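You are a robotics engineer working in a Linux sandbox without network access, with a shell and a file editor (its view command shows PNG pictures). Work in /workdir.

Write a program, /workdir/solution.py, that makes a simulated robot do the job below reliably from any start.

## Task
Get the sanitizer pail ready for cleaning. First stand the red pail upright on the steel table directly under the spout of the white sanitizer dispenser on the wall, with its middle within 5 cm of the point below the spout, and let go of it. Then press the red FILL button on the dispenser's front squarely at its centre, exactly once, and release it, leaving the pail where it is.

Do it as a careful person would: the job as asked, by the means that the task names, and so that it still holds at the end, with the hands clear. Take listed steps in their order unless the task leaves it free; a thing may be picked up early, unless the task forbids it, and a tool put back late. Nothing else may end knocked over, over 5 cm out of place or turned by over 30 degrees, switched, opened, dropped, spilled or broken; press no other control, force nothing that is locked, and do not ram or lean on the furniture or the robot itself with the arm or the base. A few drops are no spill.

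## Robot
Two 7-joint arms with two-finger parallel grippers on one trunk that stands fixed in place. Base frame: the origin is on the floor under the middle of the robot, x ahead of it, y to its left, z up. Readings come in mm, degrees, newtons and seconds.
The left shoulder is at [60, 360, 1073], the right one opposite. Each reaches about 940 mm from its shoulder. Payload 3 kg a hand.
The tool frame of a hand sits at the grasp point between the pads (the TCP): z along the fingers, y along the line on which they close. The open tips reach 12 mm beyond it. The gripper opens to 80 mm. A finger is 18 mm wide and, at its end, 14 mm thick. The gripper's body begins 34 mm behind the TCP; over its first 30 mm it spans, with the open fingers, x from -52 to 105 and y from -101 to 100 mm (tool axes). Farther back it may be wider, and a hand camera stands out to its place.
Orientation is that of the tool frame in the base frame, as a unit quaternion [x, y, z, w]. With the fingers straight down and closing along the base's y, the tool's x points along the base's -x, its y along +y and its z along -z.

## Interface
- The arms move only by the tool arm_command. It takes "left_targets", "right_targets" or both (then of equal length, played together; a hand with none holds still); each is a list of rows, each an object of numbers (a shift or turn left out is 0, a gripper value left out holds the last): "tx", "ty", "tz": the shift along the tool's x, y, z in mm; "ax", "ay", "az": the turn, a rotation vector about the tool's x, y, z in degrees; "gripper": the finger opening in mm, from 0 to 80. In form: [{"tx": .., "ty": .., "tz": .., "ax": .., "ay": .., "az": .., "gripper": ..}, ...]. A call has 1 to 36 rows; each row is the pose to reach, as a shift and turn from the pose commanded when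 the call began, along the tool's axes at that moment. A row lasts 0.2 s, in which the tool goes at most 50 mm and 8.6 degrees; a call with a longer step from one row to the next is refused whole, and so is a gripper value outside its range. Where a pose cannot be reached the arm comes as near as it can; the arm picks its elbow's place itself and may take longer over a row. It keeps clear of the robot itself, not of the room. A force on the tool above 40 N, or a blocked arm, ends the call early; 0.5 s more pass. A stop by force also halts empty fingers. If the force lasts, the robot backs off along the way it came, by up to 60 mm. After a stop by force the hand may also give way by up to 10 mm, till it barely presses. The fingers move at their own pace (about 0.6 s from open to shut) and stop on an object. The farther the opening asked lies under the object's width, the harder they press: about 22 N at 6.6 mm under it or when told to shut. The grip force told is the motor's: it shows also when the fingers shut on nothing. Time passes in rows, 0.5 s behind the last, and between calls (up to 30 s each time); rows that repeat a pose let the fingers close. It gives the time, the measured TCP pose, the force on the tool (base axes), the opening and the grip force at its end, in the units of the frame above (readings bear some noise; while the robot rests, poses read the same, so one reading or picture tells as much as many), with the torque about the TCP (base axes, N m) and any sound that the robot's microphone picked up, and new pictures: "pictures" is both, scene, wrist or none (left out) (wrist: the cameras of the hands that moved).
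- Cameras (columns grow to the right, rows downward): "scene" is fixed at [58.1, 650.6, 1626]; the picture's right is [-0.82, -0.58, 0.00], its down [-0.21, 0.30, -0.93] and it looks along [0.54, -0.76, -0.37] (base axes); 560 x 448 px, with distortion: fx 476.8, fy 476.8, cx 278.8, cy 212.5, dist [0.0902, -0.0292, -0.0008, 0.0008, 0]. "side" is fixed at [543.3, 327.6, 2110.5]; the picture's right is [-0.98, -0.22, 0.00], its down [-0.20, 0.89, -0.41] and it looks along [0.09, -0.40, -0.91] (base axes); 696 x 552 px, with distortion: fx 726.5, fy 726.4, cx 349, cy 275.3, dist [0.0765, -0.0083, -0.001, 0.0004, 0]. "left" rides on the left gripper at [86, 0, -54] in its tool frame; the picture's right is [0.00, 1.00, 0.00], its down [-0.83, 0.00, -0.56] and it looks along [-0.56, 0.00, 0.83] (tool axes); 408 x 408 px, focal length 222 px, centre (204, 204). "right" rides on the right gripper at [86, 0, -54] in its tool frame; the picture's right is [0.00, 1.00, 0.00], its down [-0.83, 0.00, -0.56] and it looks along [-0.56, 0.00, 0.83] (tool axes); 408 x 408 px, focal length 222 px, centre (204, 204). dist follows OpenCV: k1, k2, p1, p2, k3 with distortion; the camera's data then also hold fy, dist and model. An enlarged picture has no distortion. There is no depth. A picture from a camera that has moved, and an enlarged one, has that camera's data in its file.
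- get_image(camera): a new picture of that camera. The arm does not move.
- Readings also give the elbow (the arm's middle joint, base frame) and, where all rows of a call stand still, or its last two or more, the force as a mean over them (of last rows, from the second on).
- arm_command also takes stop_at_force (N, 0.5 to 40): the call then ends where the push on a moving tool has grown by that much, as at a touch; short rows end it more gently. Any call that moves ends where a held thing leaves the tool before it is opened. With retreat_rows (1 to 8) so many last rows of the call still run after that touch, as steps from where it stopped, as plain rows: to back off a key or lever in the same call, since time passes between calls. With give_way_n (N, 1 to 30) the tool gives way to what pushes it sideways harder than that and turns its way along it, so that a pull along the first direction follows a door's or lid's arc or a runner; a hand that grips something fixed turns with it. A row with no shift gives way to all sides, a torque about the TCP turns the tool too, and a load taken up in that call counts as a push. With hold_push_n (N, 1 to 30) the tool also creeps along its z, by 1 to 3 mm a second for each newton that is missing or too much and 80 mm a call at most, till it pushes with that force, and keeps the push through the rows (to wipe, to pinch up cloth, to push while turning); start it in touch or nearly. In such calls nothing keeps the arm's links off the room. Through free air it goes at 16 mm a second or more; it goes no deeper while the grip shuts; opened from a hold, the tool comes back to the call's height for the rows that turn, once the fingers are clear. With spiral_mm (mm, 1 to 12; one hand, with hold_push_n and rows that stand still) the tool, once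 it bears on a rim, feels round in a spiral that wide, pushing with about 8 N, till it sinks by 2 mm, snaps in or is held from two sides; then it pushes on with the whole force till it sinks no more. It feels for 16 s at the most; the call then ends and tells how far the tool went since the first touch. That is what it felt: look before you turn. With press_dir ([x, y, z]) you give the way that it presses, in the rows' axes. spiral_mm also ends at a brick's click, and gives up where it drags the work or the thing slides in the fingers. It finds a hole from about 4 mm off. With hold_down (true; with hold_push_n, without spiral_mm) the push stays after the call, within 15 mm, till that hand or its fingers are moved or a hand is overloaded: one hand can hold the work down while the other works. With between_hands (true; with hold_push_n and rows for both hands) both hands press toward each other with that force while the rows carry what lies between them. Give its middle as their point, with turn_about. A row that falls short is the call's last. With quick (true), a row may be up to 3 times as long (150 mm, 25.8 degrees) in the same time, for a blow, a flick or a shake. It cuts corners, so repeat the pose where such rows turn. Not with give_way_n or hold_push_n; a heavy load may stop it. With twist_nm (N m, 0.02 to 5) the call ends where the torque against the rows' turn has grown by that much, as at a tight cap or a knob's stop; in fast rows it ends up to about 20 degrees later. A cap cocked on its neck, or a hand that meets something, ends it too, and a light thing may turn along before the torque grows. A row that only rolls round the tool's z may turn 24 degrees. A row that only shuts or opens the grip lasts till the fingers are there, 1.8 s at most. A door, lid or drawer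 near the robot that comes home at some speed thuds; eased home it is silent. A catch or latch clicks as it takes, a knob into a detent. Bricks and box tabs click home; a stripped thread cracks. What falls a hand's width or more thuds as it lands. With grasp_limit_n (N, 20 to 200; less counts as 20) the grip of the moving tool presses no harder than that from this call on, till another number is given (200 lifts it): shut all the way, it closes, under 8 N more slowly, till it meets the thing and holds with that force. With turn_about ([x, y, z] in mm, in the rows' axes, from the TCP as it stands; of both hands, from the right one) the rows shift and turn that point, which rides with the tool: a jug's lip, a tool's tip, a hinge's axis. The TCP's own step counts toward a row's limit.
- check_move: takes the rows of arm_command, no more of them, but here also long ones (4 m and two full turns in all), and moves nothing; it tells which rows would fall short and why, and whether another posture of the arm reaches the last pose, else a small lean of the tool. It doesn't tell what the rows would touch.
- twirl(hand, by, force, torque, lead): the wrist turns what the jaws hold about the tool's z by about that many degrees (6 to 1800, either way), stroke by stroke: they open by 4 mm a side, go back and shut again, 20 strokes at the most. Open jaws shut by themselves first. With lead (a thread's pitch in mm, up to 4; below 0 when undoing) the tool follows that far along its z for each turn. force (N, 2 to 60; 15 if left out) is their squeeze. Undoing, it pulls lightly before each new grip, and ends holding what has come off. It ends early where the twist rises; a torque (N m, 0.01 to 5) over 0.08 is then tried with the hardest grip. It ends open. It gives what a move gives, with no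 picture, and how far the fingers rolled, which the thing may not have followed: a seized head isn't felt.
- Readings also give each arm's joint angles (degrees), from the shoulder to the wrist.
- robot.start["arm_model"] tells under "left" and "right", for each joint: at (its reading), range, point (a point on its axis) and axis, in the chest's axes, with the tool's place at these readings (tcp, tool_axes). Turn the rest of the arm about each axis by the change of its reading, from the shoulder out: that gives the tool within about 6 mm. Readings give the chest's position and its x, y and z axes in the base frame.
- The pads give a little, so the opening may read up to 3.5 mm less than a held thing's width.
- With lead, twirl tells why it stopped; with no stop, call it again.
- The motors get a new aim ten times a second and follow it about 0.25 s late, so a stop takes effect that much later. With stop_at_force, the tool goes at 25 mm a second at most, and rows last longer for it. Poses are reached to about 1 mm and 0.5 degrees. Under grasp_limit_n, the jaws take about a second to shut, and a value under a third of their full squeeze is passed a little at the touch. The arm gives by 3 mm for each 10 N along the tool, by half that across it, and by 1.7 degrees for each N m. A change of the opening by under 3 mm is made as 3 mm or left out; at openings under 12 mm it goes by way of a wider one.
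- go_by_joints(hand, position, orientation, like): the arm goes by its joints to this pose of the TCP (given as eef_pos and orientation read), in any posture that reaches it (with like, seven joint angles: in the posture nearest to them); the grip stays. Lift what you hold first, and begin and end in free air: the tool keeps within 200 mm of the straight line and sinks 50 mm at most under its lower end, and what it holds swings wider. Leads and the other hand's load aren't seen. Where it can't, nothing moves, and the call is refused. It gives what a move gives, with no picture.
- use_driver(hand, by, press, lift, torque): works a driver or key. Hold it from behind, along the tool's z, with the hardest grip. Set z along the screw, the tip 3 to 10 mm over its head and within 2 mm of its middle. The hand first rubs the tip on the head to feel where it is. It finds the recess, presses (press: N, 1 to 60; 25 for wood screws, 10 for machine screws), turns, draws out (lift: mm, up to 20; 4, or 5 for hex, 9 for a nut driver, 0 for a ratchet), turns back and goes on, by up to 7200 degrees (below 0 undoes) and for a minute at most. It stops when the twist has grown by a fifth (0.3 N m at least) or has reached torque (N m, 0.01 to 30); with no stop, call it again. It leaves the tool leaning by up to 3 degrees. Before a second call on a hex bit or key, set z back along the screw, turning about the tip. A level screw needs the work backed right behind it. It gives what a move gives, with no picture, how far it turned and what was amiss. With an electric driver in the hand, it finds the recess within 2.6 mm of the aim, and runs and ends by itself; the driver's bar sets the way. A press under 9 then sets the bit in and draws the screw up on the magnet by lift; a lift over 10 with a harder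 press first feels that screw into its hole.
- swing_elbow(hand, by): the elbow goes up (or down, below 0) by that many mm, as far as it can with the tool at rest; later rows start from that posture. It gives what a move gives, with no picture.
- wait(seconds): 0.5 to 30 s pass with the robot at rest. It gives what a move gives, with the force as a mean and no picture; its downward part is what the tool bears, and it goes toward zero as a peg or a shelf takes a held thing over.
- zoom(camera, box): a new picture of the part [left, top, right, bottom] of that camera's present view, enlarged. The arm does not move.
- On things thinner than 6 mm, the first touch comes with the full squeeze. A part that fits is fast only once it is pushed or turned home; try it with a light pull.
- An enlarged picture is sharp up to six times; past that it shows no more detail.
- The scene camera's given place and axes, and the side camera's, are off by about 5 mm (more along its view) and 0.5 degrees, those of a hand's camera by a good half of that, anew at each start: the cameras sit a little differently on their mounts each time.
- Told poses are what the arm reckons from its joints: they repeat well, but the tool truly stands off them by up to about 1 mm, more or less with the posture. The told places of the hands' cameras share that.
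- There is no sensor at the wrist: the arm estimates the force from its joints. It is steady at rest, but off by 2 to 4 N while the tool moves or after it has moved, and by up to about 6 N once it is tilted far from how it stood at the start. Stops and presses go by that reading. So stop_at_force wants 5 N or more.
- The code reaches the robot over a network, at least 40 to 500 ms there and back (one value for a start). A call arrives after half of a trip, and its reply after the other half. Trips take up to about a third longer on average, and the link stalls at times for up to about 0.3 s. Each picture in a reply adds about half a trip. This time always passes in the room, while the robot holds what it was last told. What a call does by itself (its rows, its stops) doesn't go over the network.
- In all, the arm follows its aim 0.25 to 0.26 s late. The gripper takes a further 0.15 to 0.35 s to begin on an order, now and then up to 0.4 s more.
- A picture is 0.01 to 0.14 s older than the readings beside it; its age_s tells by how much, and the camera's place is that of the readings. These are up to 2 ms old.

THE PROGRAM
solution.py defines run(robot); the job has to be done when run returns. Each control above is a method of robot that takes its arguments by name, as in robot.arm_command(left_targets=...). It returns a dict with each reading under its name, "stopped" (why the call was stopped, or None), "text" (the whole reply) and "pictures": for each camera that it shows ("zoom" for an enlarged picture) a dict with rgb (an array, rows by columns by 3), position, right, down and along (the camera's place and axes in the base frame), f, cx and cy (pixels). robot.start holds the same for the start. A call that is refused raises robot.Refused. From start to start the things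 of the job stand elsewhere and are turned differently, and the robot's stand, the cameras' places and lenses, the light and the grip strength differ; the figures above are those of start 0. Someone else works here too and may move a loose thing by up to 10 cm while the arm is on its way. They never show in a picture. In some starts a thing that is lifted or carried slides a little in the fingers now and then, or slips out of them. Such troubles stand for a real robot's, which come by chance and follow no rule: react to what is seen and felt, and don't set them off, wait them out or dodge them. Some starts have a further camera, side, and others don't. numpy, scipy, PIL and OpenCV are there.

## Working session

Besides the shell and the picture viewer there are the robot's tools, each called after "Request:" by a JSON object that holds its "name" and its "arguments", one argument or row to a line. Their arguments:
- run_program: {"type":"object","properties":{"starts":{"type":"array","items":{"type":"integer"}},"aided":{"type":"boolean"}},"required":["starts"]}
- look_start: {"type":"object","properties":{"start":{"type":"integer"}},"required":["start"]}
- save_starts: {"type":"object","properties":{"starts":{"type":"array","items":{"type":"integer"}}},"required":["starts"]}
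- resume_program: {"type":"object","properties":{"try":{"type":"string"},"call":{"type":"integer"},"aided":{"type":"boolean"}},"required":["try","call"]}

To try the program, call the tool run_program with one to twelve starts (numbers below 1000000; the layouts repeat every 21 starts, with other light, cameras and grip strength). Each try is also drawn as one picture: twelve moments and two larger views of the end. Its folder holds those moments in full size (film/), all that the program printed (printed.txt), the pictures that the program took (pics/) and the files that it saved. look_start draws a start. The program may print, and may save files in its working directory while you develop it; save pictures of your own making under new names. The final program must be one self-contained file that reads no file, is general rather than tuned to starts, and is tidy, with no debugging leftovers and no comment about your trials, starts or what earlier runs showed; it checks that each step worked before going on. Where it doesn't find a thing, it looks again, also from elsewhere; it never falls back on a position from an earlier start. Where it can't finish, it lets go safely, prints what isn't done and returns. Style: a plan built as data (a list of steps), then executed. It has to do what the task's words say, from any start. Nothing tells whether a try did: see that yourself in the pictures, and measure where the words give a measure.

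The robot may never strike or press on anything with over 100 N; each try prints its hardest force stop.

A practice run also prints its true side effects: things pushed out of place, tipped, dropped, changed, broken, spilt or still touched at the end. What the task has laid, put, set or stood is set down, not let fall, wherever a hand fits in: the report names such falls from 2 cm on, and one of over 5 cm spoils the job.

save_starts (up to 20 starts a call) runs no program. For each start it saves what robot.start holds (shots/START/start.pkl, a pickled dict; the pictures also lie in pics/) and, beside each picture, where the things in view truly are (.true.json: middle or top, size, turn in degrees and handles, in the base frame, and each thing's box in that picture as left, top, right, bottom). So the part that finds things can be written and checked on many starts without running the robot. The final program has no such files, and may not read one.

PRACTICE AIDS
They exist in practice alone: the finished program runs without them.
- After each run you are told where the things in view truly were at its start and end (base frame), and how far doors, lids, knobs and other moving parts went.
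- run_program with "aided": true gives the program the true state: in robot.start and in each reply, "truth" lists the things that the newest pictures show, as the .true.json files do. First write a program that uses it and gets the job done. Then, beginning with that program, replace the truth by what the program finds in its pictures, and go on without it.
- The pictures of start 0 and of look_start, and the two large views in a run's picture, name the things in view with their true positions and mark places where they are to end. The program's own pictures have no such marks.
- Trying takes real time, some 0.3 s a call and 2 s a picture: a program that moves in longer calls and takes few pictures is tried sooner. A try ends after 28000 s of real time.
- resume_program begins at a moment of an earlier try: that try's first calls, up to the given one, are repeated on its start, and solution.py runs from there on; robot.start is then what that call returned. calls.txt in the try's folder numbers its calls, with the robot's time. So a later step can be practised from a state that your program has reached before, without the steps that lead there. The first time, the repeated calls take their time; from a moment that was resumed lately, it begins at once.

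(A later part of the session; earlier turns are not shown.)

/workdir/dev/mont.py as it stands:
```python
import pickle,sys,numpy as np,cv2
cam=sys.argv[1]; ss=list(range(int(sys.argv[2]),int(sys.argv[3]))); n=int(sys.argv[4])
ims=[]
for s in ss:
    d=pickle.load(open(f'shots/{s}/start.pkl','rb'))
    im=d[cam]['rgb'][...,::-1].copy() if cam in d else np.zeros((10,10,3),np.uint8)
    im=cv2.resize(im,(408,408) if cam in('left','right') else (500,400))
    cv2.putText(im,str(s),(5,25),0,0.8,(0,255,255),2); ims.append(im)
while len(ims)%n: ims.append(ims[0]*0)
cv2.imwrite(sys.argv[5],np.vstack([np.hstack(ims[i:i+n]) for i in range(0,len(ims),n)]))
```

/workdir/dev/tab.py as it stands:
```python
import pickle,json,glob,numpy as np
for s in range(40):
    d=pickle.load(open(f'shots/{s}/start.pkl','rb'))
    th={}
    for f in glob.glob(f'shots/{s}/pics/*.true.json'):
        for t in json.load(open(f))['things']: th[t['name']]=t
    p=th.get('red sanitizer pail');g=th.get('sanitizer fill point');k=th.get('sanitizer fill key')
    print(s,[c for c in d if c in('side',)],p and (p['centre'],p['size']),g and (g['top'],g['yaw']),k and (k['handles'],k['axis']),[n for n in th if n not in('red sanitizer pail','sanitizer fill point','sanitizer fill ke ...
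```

View /workdir/dev/m1.png

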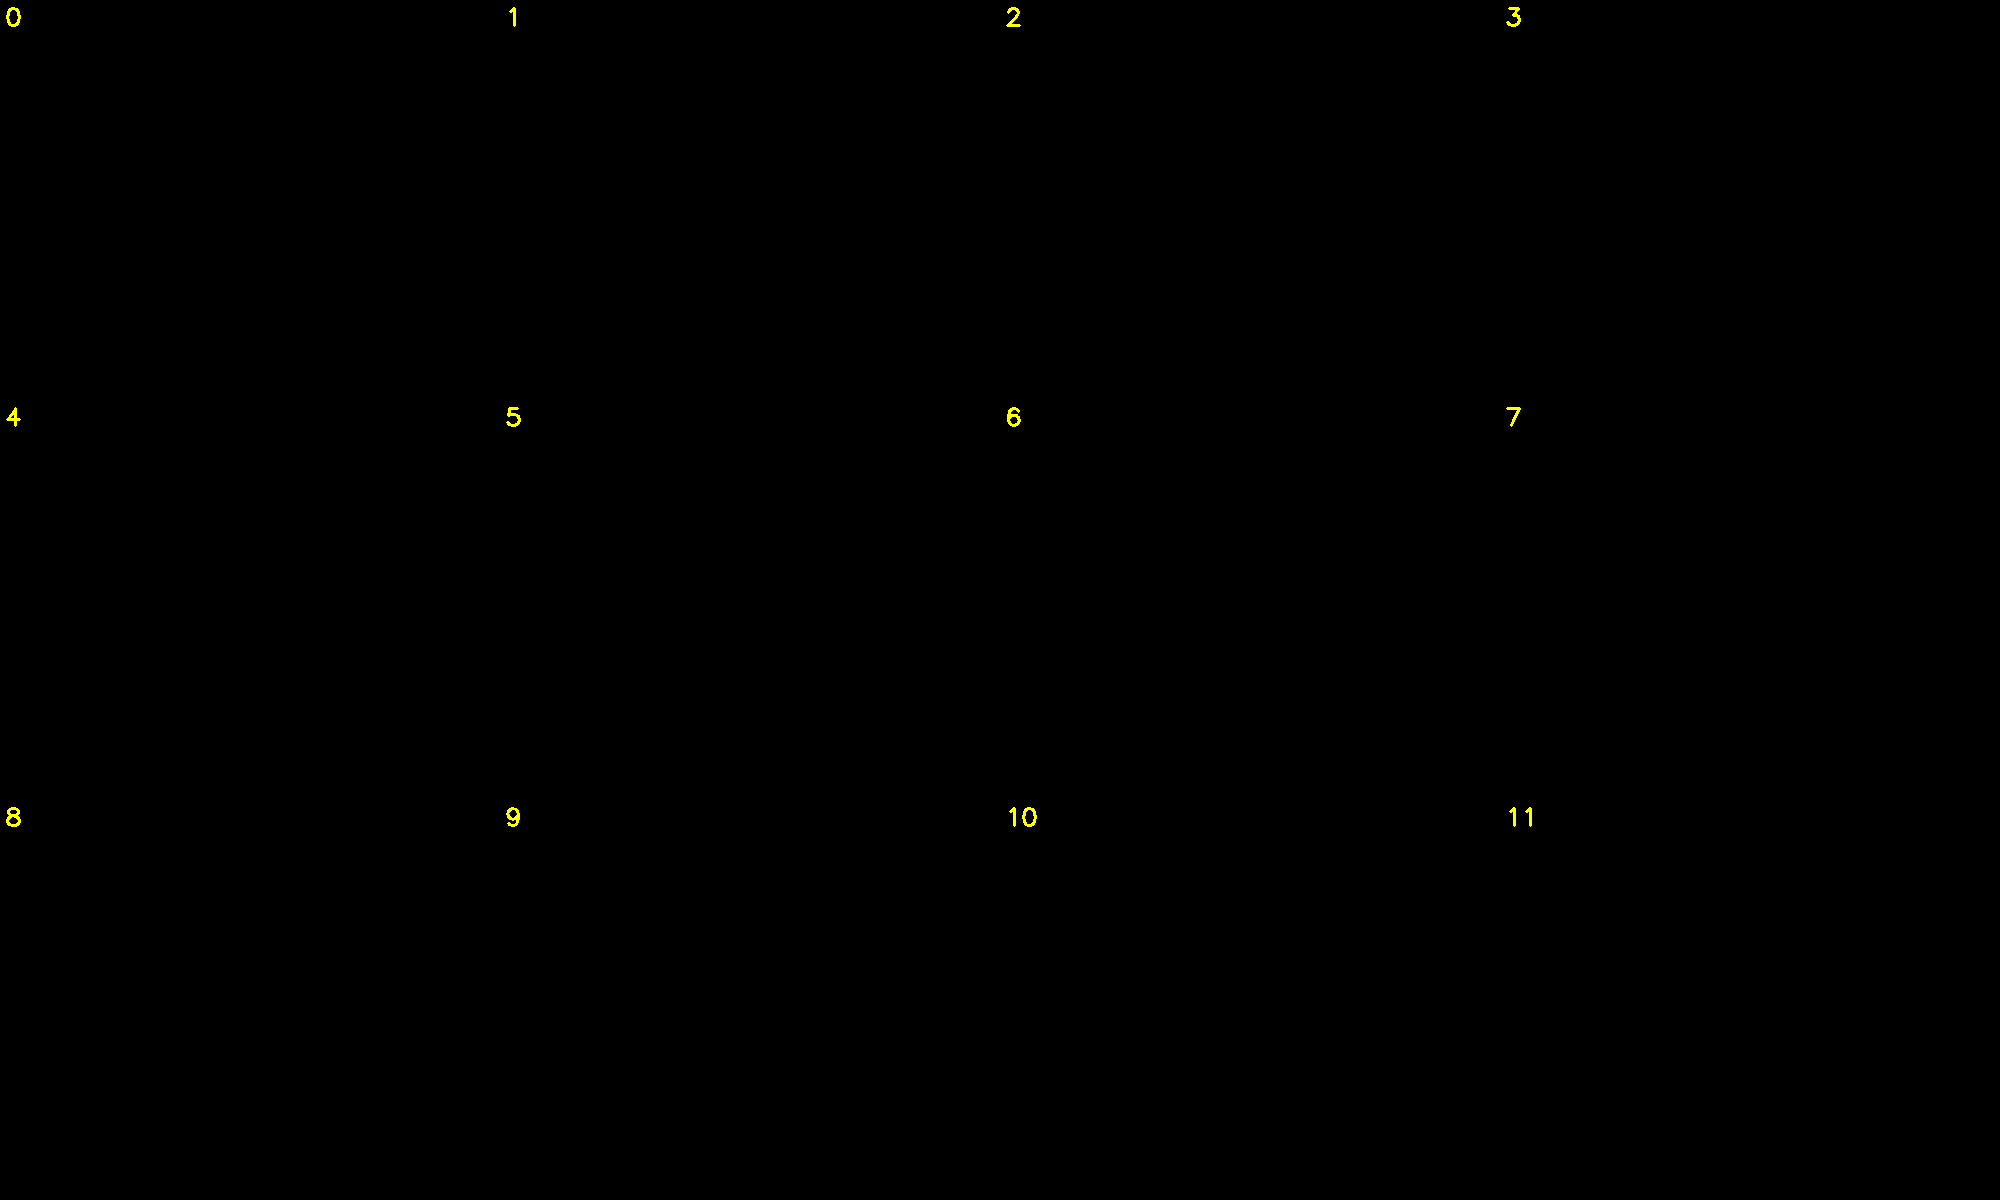

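View /workdir/dev/m2.png

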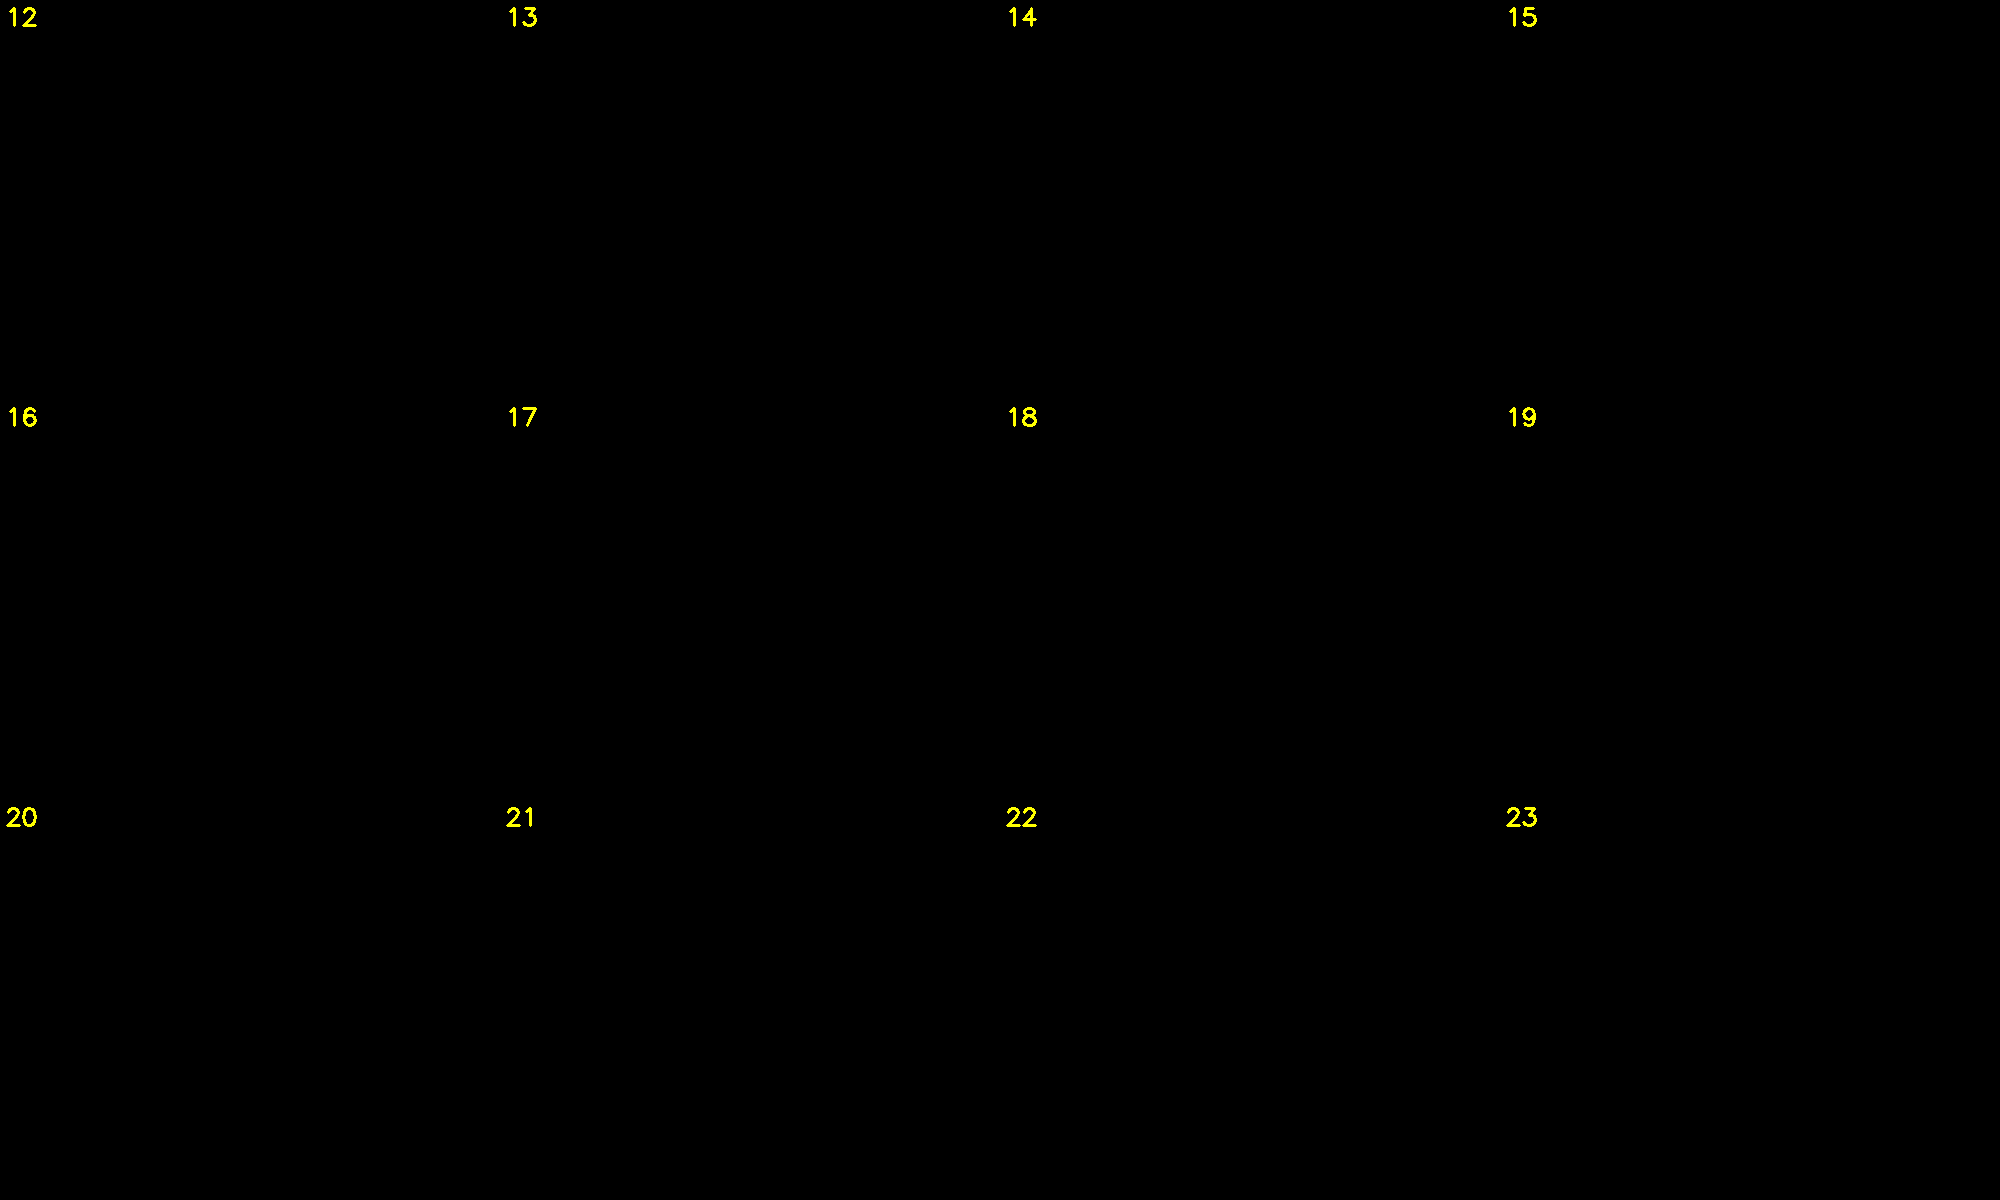

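View /workdir/dev/m3.png

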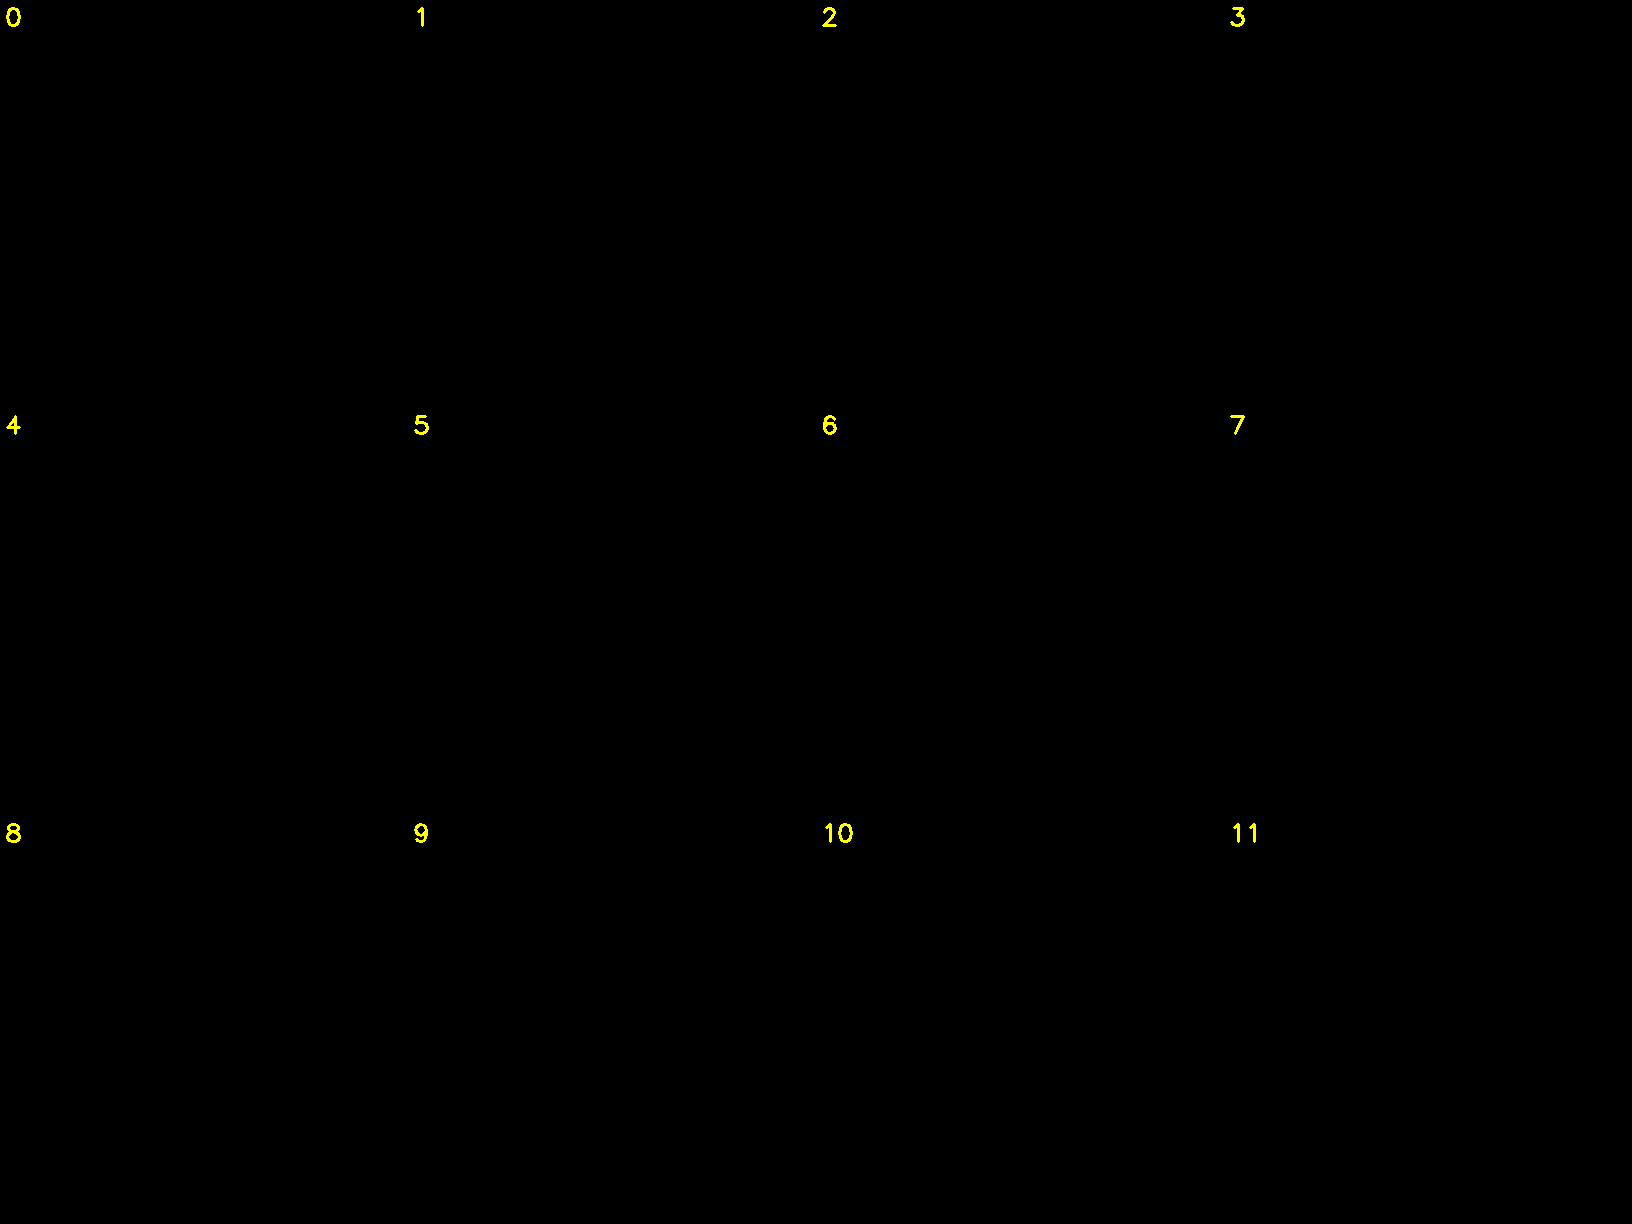

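```bash
cd /workdir; sed -i "s/d\['scene'\]/d['pictures']['scene']/; s/for c in d if/for c in d['pictures'] if/" dev/tab.py; python3 dev/tab.py
sed -i "s/'rb'))/'rb'))['pictures']/" dev/mont.py
python3 dev/mont.py scene 0 12 4 dev/m1.png;python3 dev/mont.py scene 12 24 4 dev/m2.png; python3 dev/mont.py left 0 12 4 dev/m3.png; python3 dev/mont.py right 12 24 4 dev/m4.png
```

```text
0 ['side'] ([562.0, -1.0, 970.0], [170.0, 170.0, 140.0]) ([778.0, 6.0, 900.0], 92.0) ([[859.0, 8.0, 1360.0]], [1.0, 0.03, 0.0]) [] [  58.  651. 1626.] [ 316.  114. 1499.] [ 321.  -98. 1470.] [0.0, -0.2, 1072.7]
1 ['side'] ([540.0, -37.0, 970.0], [170.0, 170.0, 140.0]) ([754.0, 59.0, 900.0], 94.0) ([[835.0, 64.0, 1360.0]], [1.0, 0.06, 0.0]) [] [  98.  731. 1570.] [ 293.  165. 1470.] [ 316. -112. 1491.] [0.1, 0.0, 1073.0]
2 ['side'] ([559.0, 47.0, 970.0], [170.0, 170.0, 140.0]) ([762.0, 168.0, 900.0], 97.0) ([[843.0, 177.0, 1360.0]], [0.99, 0.12, 0.0]) ['chemical wall unit light button'] [ 558. -732. 1590.] [ 331.  243. 1469.] [ 325.  -84. 1470.] [-0.0, -0.0, 1072.9]
3 ['side'] ([316.0, 422.0, 970.0], [170.0, 170.0, 140.0]) ([503.0, 559.0, 900.0], 135.0) ([[561.0, 616.0, 1360.0]], [0.71, 0.71, 0.0]) ['chemical wall unit light button'] [ 836. -356. 1577.] [ 338.  349. 1470.] [ 335.   19. 1470.] [0.0, 0.2, 1072.9]
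4 ['side'] ([571.0, 25.0, 970.0], [170.0, 170.0, 140.0]) ([804.0, 51.0, 900.0], 89.0) ([[886.0, 49.0, 1360.0]], [1.0, -0.03, 0.0]) [] [ 156.  737. 1619.] [ 309.  131. 1470.] [ 322.  -95. 1470.] [-0.0, -0.1, 1072.9]
5 ['side'] ([578.0, -15.0, 970.0], [170.0, 170.0, 140.0]) ([749.0, 116.0, 900.0], 96.0) ([[830.0, 125.0, 1360.0]], [0.99, 0.11, 0.0]) [] [  36.  724. 1509.] [ 351.  213. 1470.] [ 326.  -80. 1470.] [0.1, 0.0, 1072.9]
6 ['side'] ([529.0, -24.0, 970.0], [170.0, 170.0, 140.0]) ([772.0, 10.0, 900.0], 88.0) ([[853.0, 7.0, 1360.0]], [1.0, -0.04, 0.0]) [] [ -76. 1025. 1610.] [ 320.  102. 1501.] [ 318. -108. 1498.] [-0.1, 0.1, 1072.9]
7 ['side'] ([453.0, 293.0, 970.0], [170.0, 170.0, 140.0]) ([570.0, 507.0, 900.0], 132.0) ([[630.0, 561.0, 1360.0]], [0.74, 0.67, 0.0]) [] [ -88.  755. 1638.] [ 334.  352. 1470.] [ 574. -361. 1306.] [0.1, -0.1, 1072.9]
8 ['side'] ([573.0, -44.0, 970.0], [170.0, 170.0, 140.0]) ([751.0, 48.0, 900.0], 95.0) ([[832.0, 56.0, 1360.0]], [1.0, 0.09, 0.0]) [] [  52.  655. 1577.] [ 313.  122. 1470.] [ 320. -102. 1470.] [-0.0, 0.1, 1073.0]
9 ['side'] ([409.0, -23.0, 970.0], [170.0, 170.0, 140.0]) ([644.0, -63.0, 900.0], 96.0) ([[725.0, -54.0, 1360.0]], [0.99, 0.11, 0.0]) [] [ 689. -934. 1413.] [ 327.   74. 1469.] [ 348. -216. 1470.] [-0.1, 0.2, 1072.9]
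10 ['side'] ([640.0, 66.0, 970.0], [170.0, 170.0, 140.0]) ([810.0, 1.0, 900.0], 91.0) ([[891.0, 2.0, 1360.0]], [1.0, 0.01, 0.0]) [] [ 434. -861. 1476.] [ 298.  155. 1470.] [ 313. -122. 1470.] [-0.1, -0.1, 1073.0]
11 ['side'] ([603.0, -56.0, 970.0], [170.0, 170.0, 140.0]) ([792.0, 35.0, 900.0], 94.0) ([[873.0, 40.0, 1360.0]], [1.0, 0.06, 0.0]) [] [   2.  664. 1478.] [ 294.  162. 1470.] [ 322.  -96. 1470.] [0.2, -0.1, 1072.8]
12 ['side'] ([566.0, 342.0, 970.0], [170.0, 170.0, 140.0]) ([649.0, 505.0, 900.0], 129.0) ([[713.0, 555.0, 1360.0]], [0.78, 0.62, 0.0]) [] [-370.  560. 1490.] [ 302.  380. 1470.] [ 334.   34. 1469.] [0.0, 0.1, 1073.1]
13 ['side'] ([572.0, -27.0, 970.0], [170.0, 170.0, 140.0]) ([779.0, 50.0, 900.0], 90.0) ([[861.0, 51.0, 1360.0]], [1.0, 0.0, 0.0]) [] [ 752. -866. 1430.] [ 313.  122. 1470.] [ 314. -120. 1470.] [-0.2, 0.2, 1072.9]
14 ['side'] ([564.0, -45.0, 970.0], [170.0, 170.0, 140.0]) ([771.0, 35.0, 900.0], 93.0) ([[852.0, 40.0, 1360.0]], [1.0, 0.05, 0.0]) [] [   -7. -1042.  1641.] [ 311.  128. 1470.] [ 315. -117. 1496.] [-0.1, -0.1, 1072.9]
15 ['side'] ([513.0, -7.0, 970.0], [170.0, 170.0, 140.0]) ([762.0, 27.0, 900.0], 87.0) ([[843.0, 23.0, 1360.0]], [1.0, -0.05, 0.0]) ['chemical wall unit light button'] [  19. -708. 1468.] [ 292.  165. 1491.] [ 302. -147. 1470.] [-0.0, 0.1, 1073.1]
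16 ['side'] ([644.0, 188.0, 970.0], [170.0, 170.0, 140.0]) ([816.0, 98.0, 900.0], 94.0) ([[898.0, 103.0, 1360.0]], [1.0, 0.07, 0.0]) [] [ 515. -806. 1421.] [ 296.  160. 1470.] [ 318. -110. 1470.] [0.1, 0.0, 1073.0]
17 ['side'] ([604.0, 24.0, 970.0], [170.0, 170.0, 140.0]) ([775.0, 107.0, 900.0], 96.0) ([[856.0, 116.0, 1360.0]], [0.99, 0.11, 0.0]) [] [ -30.  626. 1574.] [ 298.  156. 1470.] [ 320. -102. 1469.] [0.1, 0.0, 1072.9]
18 ['side'] ([386.0, 371.0, 970.0], [170.0, 170.0, 140.0]) ([552.0, 513.0, 900.0], 128.0) ([[616.0, 564.0, 1360.0]], [0.79, 0.62, 0.0]) [] [ 208. 1056. 1419.] [ 184.  282. 1497.] [ 574. -360. 1307.] [0.1, -0.1, 1073.0]
19 ['side'] ([532.0, 39.0, 970.0], [170.0, 170.0, 140.0]) ([748.0, 123.0, 900.0], 94.0) ([[829.0, 128.0, 1360.0]], [1.0, 0.06, 0.0]) ['chemical wall unit light button'] [ 471. -788. 1507.] [ 348.  219. 1470.] [ 323.  -91. 1470.] [-0.0, 0.1, 1073.1]
20 ['side'] ([447.0, 421.0, 970.0], [170.0, 170.0, 140.0]) ([520.0, 623.0, 900.0], 141.0) ([[571.0, 686.0, 1360.0]], [0.63, 0.77, 0.0]) [] [1104. -205. 1472.] [ 282.  298. 1491.] [ 334.   32. 1470.] [-0.2, -0.1, 1073.0]
21 ['side'] ([562.0, -1.0, 970.0], [170.0, 170.0, 140.0]) ([778.0, 6.0, 900.0], 92.0) ([[859.0, 8.0, 1360.0]], [1.0, 0.03, 0.0]) [] [ 116. -742. 1434.] [ 309.  132. 1498.] [ 316. -112. 1470.] [-0.0, 0.1, 1072.9]
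22 ['side'] ([540.0, -37.0, 970.0], [170.0, 170.0, 140.0]) ([754.0, 59.0, 900.0], 94.0) ([[835.0, 64.0, 1360.0]], [1.0, 0.06, 0.0]) ['chemical wall unit light button'] [ 474. -810. 1608.] [ 297.  158. 1470.] [ 324.  -86. 1470.] [0.2, 0.1, 1073.0]
23 ['side'] ([559.0, 47.0, 970.0], [170.0, 170.0, 140.0]) ([762.0, 168.0, 900.0], 97.0) ([[843.0, 178.0, 1360.0]], [0.99, 0.12, 0.0]) [] [  92.  785. 1559.] [ 348.  217. 1470.] [ 322.  -94. 1494.] [-0.2, 0.0, 1073.0]
24 ['side'] ([316.0, 422.0, 970.0], [170.0, 170.0, 140.0]) ([503.0, 559.0, 900.0], 135.0) ([[561.0, 617.0, 1360.0]], [0.71, 0.71, 0.0]) [] [ 914. -636. 1661.] [ 225.  343. 1470.] [ 574. -359. 1306.] [-0.1, -0.0, 1073.0]
25 ['side'] ([571.0, 25.0, 970.0], [170.0, 170.0, 140.0]) ([804.0, 51.0, 900.0], 89.0) ([[886.0, 49.0, 1360.0]], [1.0, -0.03, 0.0]) [] [ 655. -864. 1477.] [ 306.  138. 1470.] [ 320. -104. 1470.] [0.0, 0.0, 1073.1]
26 ['side'] ([578.0, -15.0, 970.0], [170.0, 170.0, 140.0]) ([749.0, 116.0, 900.0], 96.0) ([[830.0, 125.0, 1360.0]], [0.99, 0.11, 0.0]) [] [  74.  735. 1524.] [ 293.  164. 1470.] [ 315. -117. 1470.] [0.1, -0.1, 1073.1]
27 ['side'] ([529.0, -24.0, 970.0], [170.0, 170.0, 140.0]) ([772.0, 10.0, 900.0], 88.0) ([[853.0, 7.0, 1360.0]], [1.0, -0.04, 0.0]) [] [ 182.  815. 1470.] [ 296.  159. 1470.] [ 318. -112. 1470.] [-0.0, 0.1, 1073.1]
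28 ['side'] ([453.0, 293.0, 970.0], [170.0, 170.0, 140.0]) ([570.0, 507.0, 900.0], 132.0) ([[630.0, 561.0, 1360.0]], [0.74, 0.67, 0.0]) [] [1067. -269. 1591.] [ 301.  381. 1470.] [ 336.    5. 1469.] [-0.1, -0.1, 1073.2]
29 ['side'] ([573.0, -44.0, 970.0], [170.0, 170.0, 140.0]) ([751.0, 48.0, 900.0], 95.0) ([[832.0, 56.0, 1360.0]], [1.0, 0.09, 0.0]) [] [ 636. -858. 1491.] [ 307.  136. 1503.] [ 313. -123. 1470.] [-0.0, 0.1, 1073.1]
30 ['side'] ([409.0, -23.0, 970.0], [170.0, 170.0, 140.0]) ([644.0, -63.0, 900.0], 96.0) ([[725.0, -54.0, 1360.0]], [0.99, 0.11, 0.0]) ['chemical wall unit light button'] [   4. -788. 1558.] [ 322.   96. 1470.] [ 293. -164. 1470.] [0.2, -0.1, 1073.0]
31 ['side'] ([640.0, 66.0, 970.0], [170.0, 170.0, 140.0]) ([810.0, 1.0, 900.0], 91.0) ([[891.0, 2.0, 1360.0]], [1.0, 0.01, 0.0]) [] [ 170. -772. 1420.] [ 302.  147. 1470.] [ 322.  -93. 1470.] [-0.1, -0.0, 1072.9]
32 ['side'] ([603.0, -56.0, 970.0], [170.0, 170.0, 140.0]) ([792.0, 35.0, 900.0], 94.0) ([[873.0, 40.0, 1360.0]], [1.0, 0.06, 0.0]) [] [ 766. -890. 1470.] [ 318.  109. 1470.] [ 311. -126. 1470.] [-0.2, 0.0, 1073.0]
33 ['side'] ([566.0, 342.0, 970.0], [170.0, 170.0, 140.0]) ([649.0, 505.0, 900.0], 129.0) ([[713.0, 555.0, 1360.0]], [0.78, 0.62, 0.0]) [] [1080. -646. 1556.] [ 182.  282. 1470.] [ 573. -360. 1306.] [0.0, 0.0, 1073.0]
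34 ['side'] ([572.0, -26.0, 970.0], [170.0, 170.0, 140.0]) ([779.0, 51.0, 900.0], 90.0) ([[861.0, 51.0, 1360.0]], [1.0, 0.0, 0.0]) [] [ 566. -857. 1524.] [ 306.  138. 1470.] [ 317. -110. 1470.] [-0.1, 0.0, 1073.1]
35 ['side'] ([564.0, -45.0, 970.0], [170.0, 170.0, 140.0]) ([771.0, 36.0, 900.0], 93.0) ([[852.0, 40.0, 1360.0]], [1.0, 0.05, 0.0]) [] [ 636. -875. 1534.] [ 313.  121. 1470.] [ 306. -140. 1469.] [-0.0, -0.0, 1073.1]
36 ['side'] ([513.0, -7.0, 970.0], [170.0, 170.0, 140.0]) ([762.0, 27.0, 900.0], 87.0) ([[843.0, 23.0, 1360.0]], [1.0, -0.05, 0.0]) [] [ 597. -888. 1450.] [ 308.  133. 1470.] [ 315. -117. 1470.] [-0.3, -0.1, 1073.1]
37 ['side'] ([644.0, 188.0, 970.0], [170.0, 170.0, 140.0]) ([816.0, 98.0, 900.0], 94.0) ([[898.0, 103.0, 1360.0]], [1.0, 0.07, 0.0]) [] [ 555. -776. 1530.] [ 301.  149. 1470.] [ 322.  -98. 1470.] [-0.1, -0.1, 1073.0]
38 ['side'] ([604.0, 24.0, 970.0], [170.0, 170.0, 140.0]) ([775.0, 107.0, 900.0], 96.0) ([[856.0, 116.0, 1360.0]], [0.99, 0.11, 0.0]) [] [ 456. -814. 1478.] [ 286.  175. 1504.] [ 323.  -91. 1470.] [0.2, -0.0, 1073.0]
39 ['side'] ([386.0, 371.0, 970.0], [170.0, 170.0, 140.0]) ([552.0, 513.0, 900.0], 128.0) ([[616.0, 564.0, 1360.0]], [0.79, 0.62, 0.0]) [] [  66.  950. 1547.] [ 270.  309. 1514.] [ 573. -360. 1306.] [-0.1, -0.1, 1073.0]
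```

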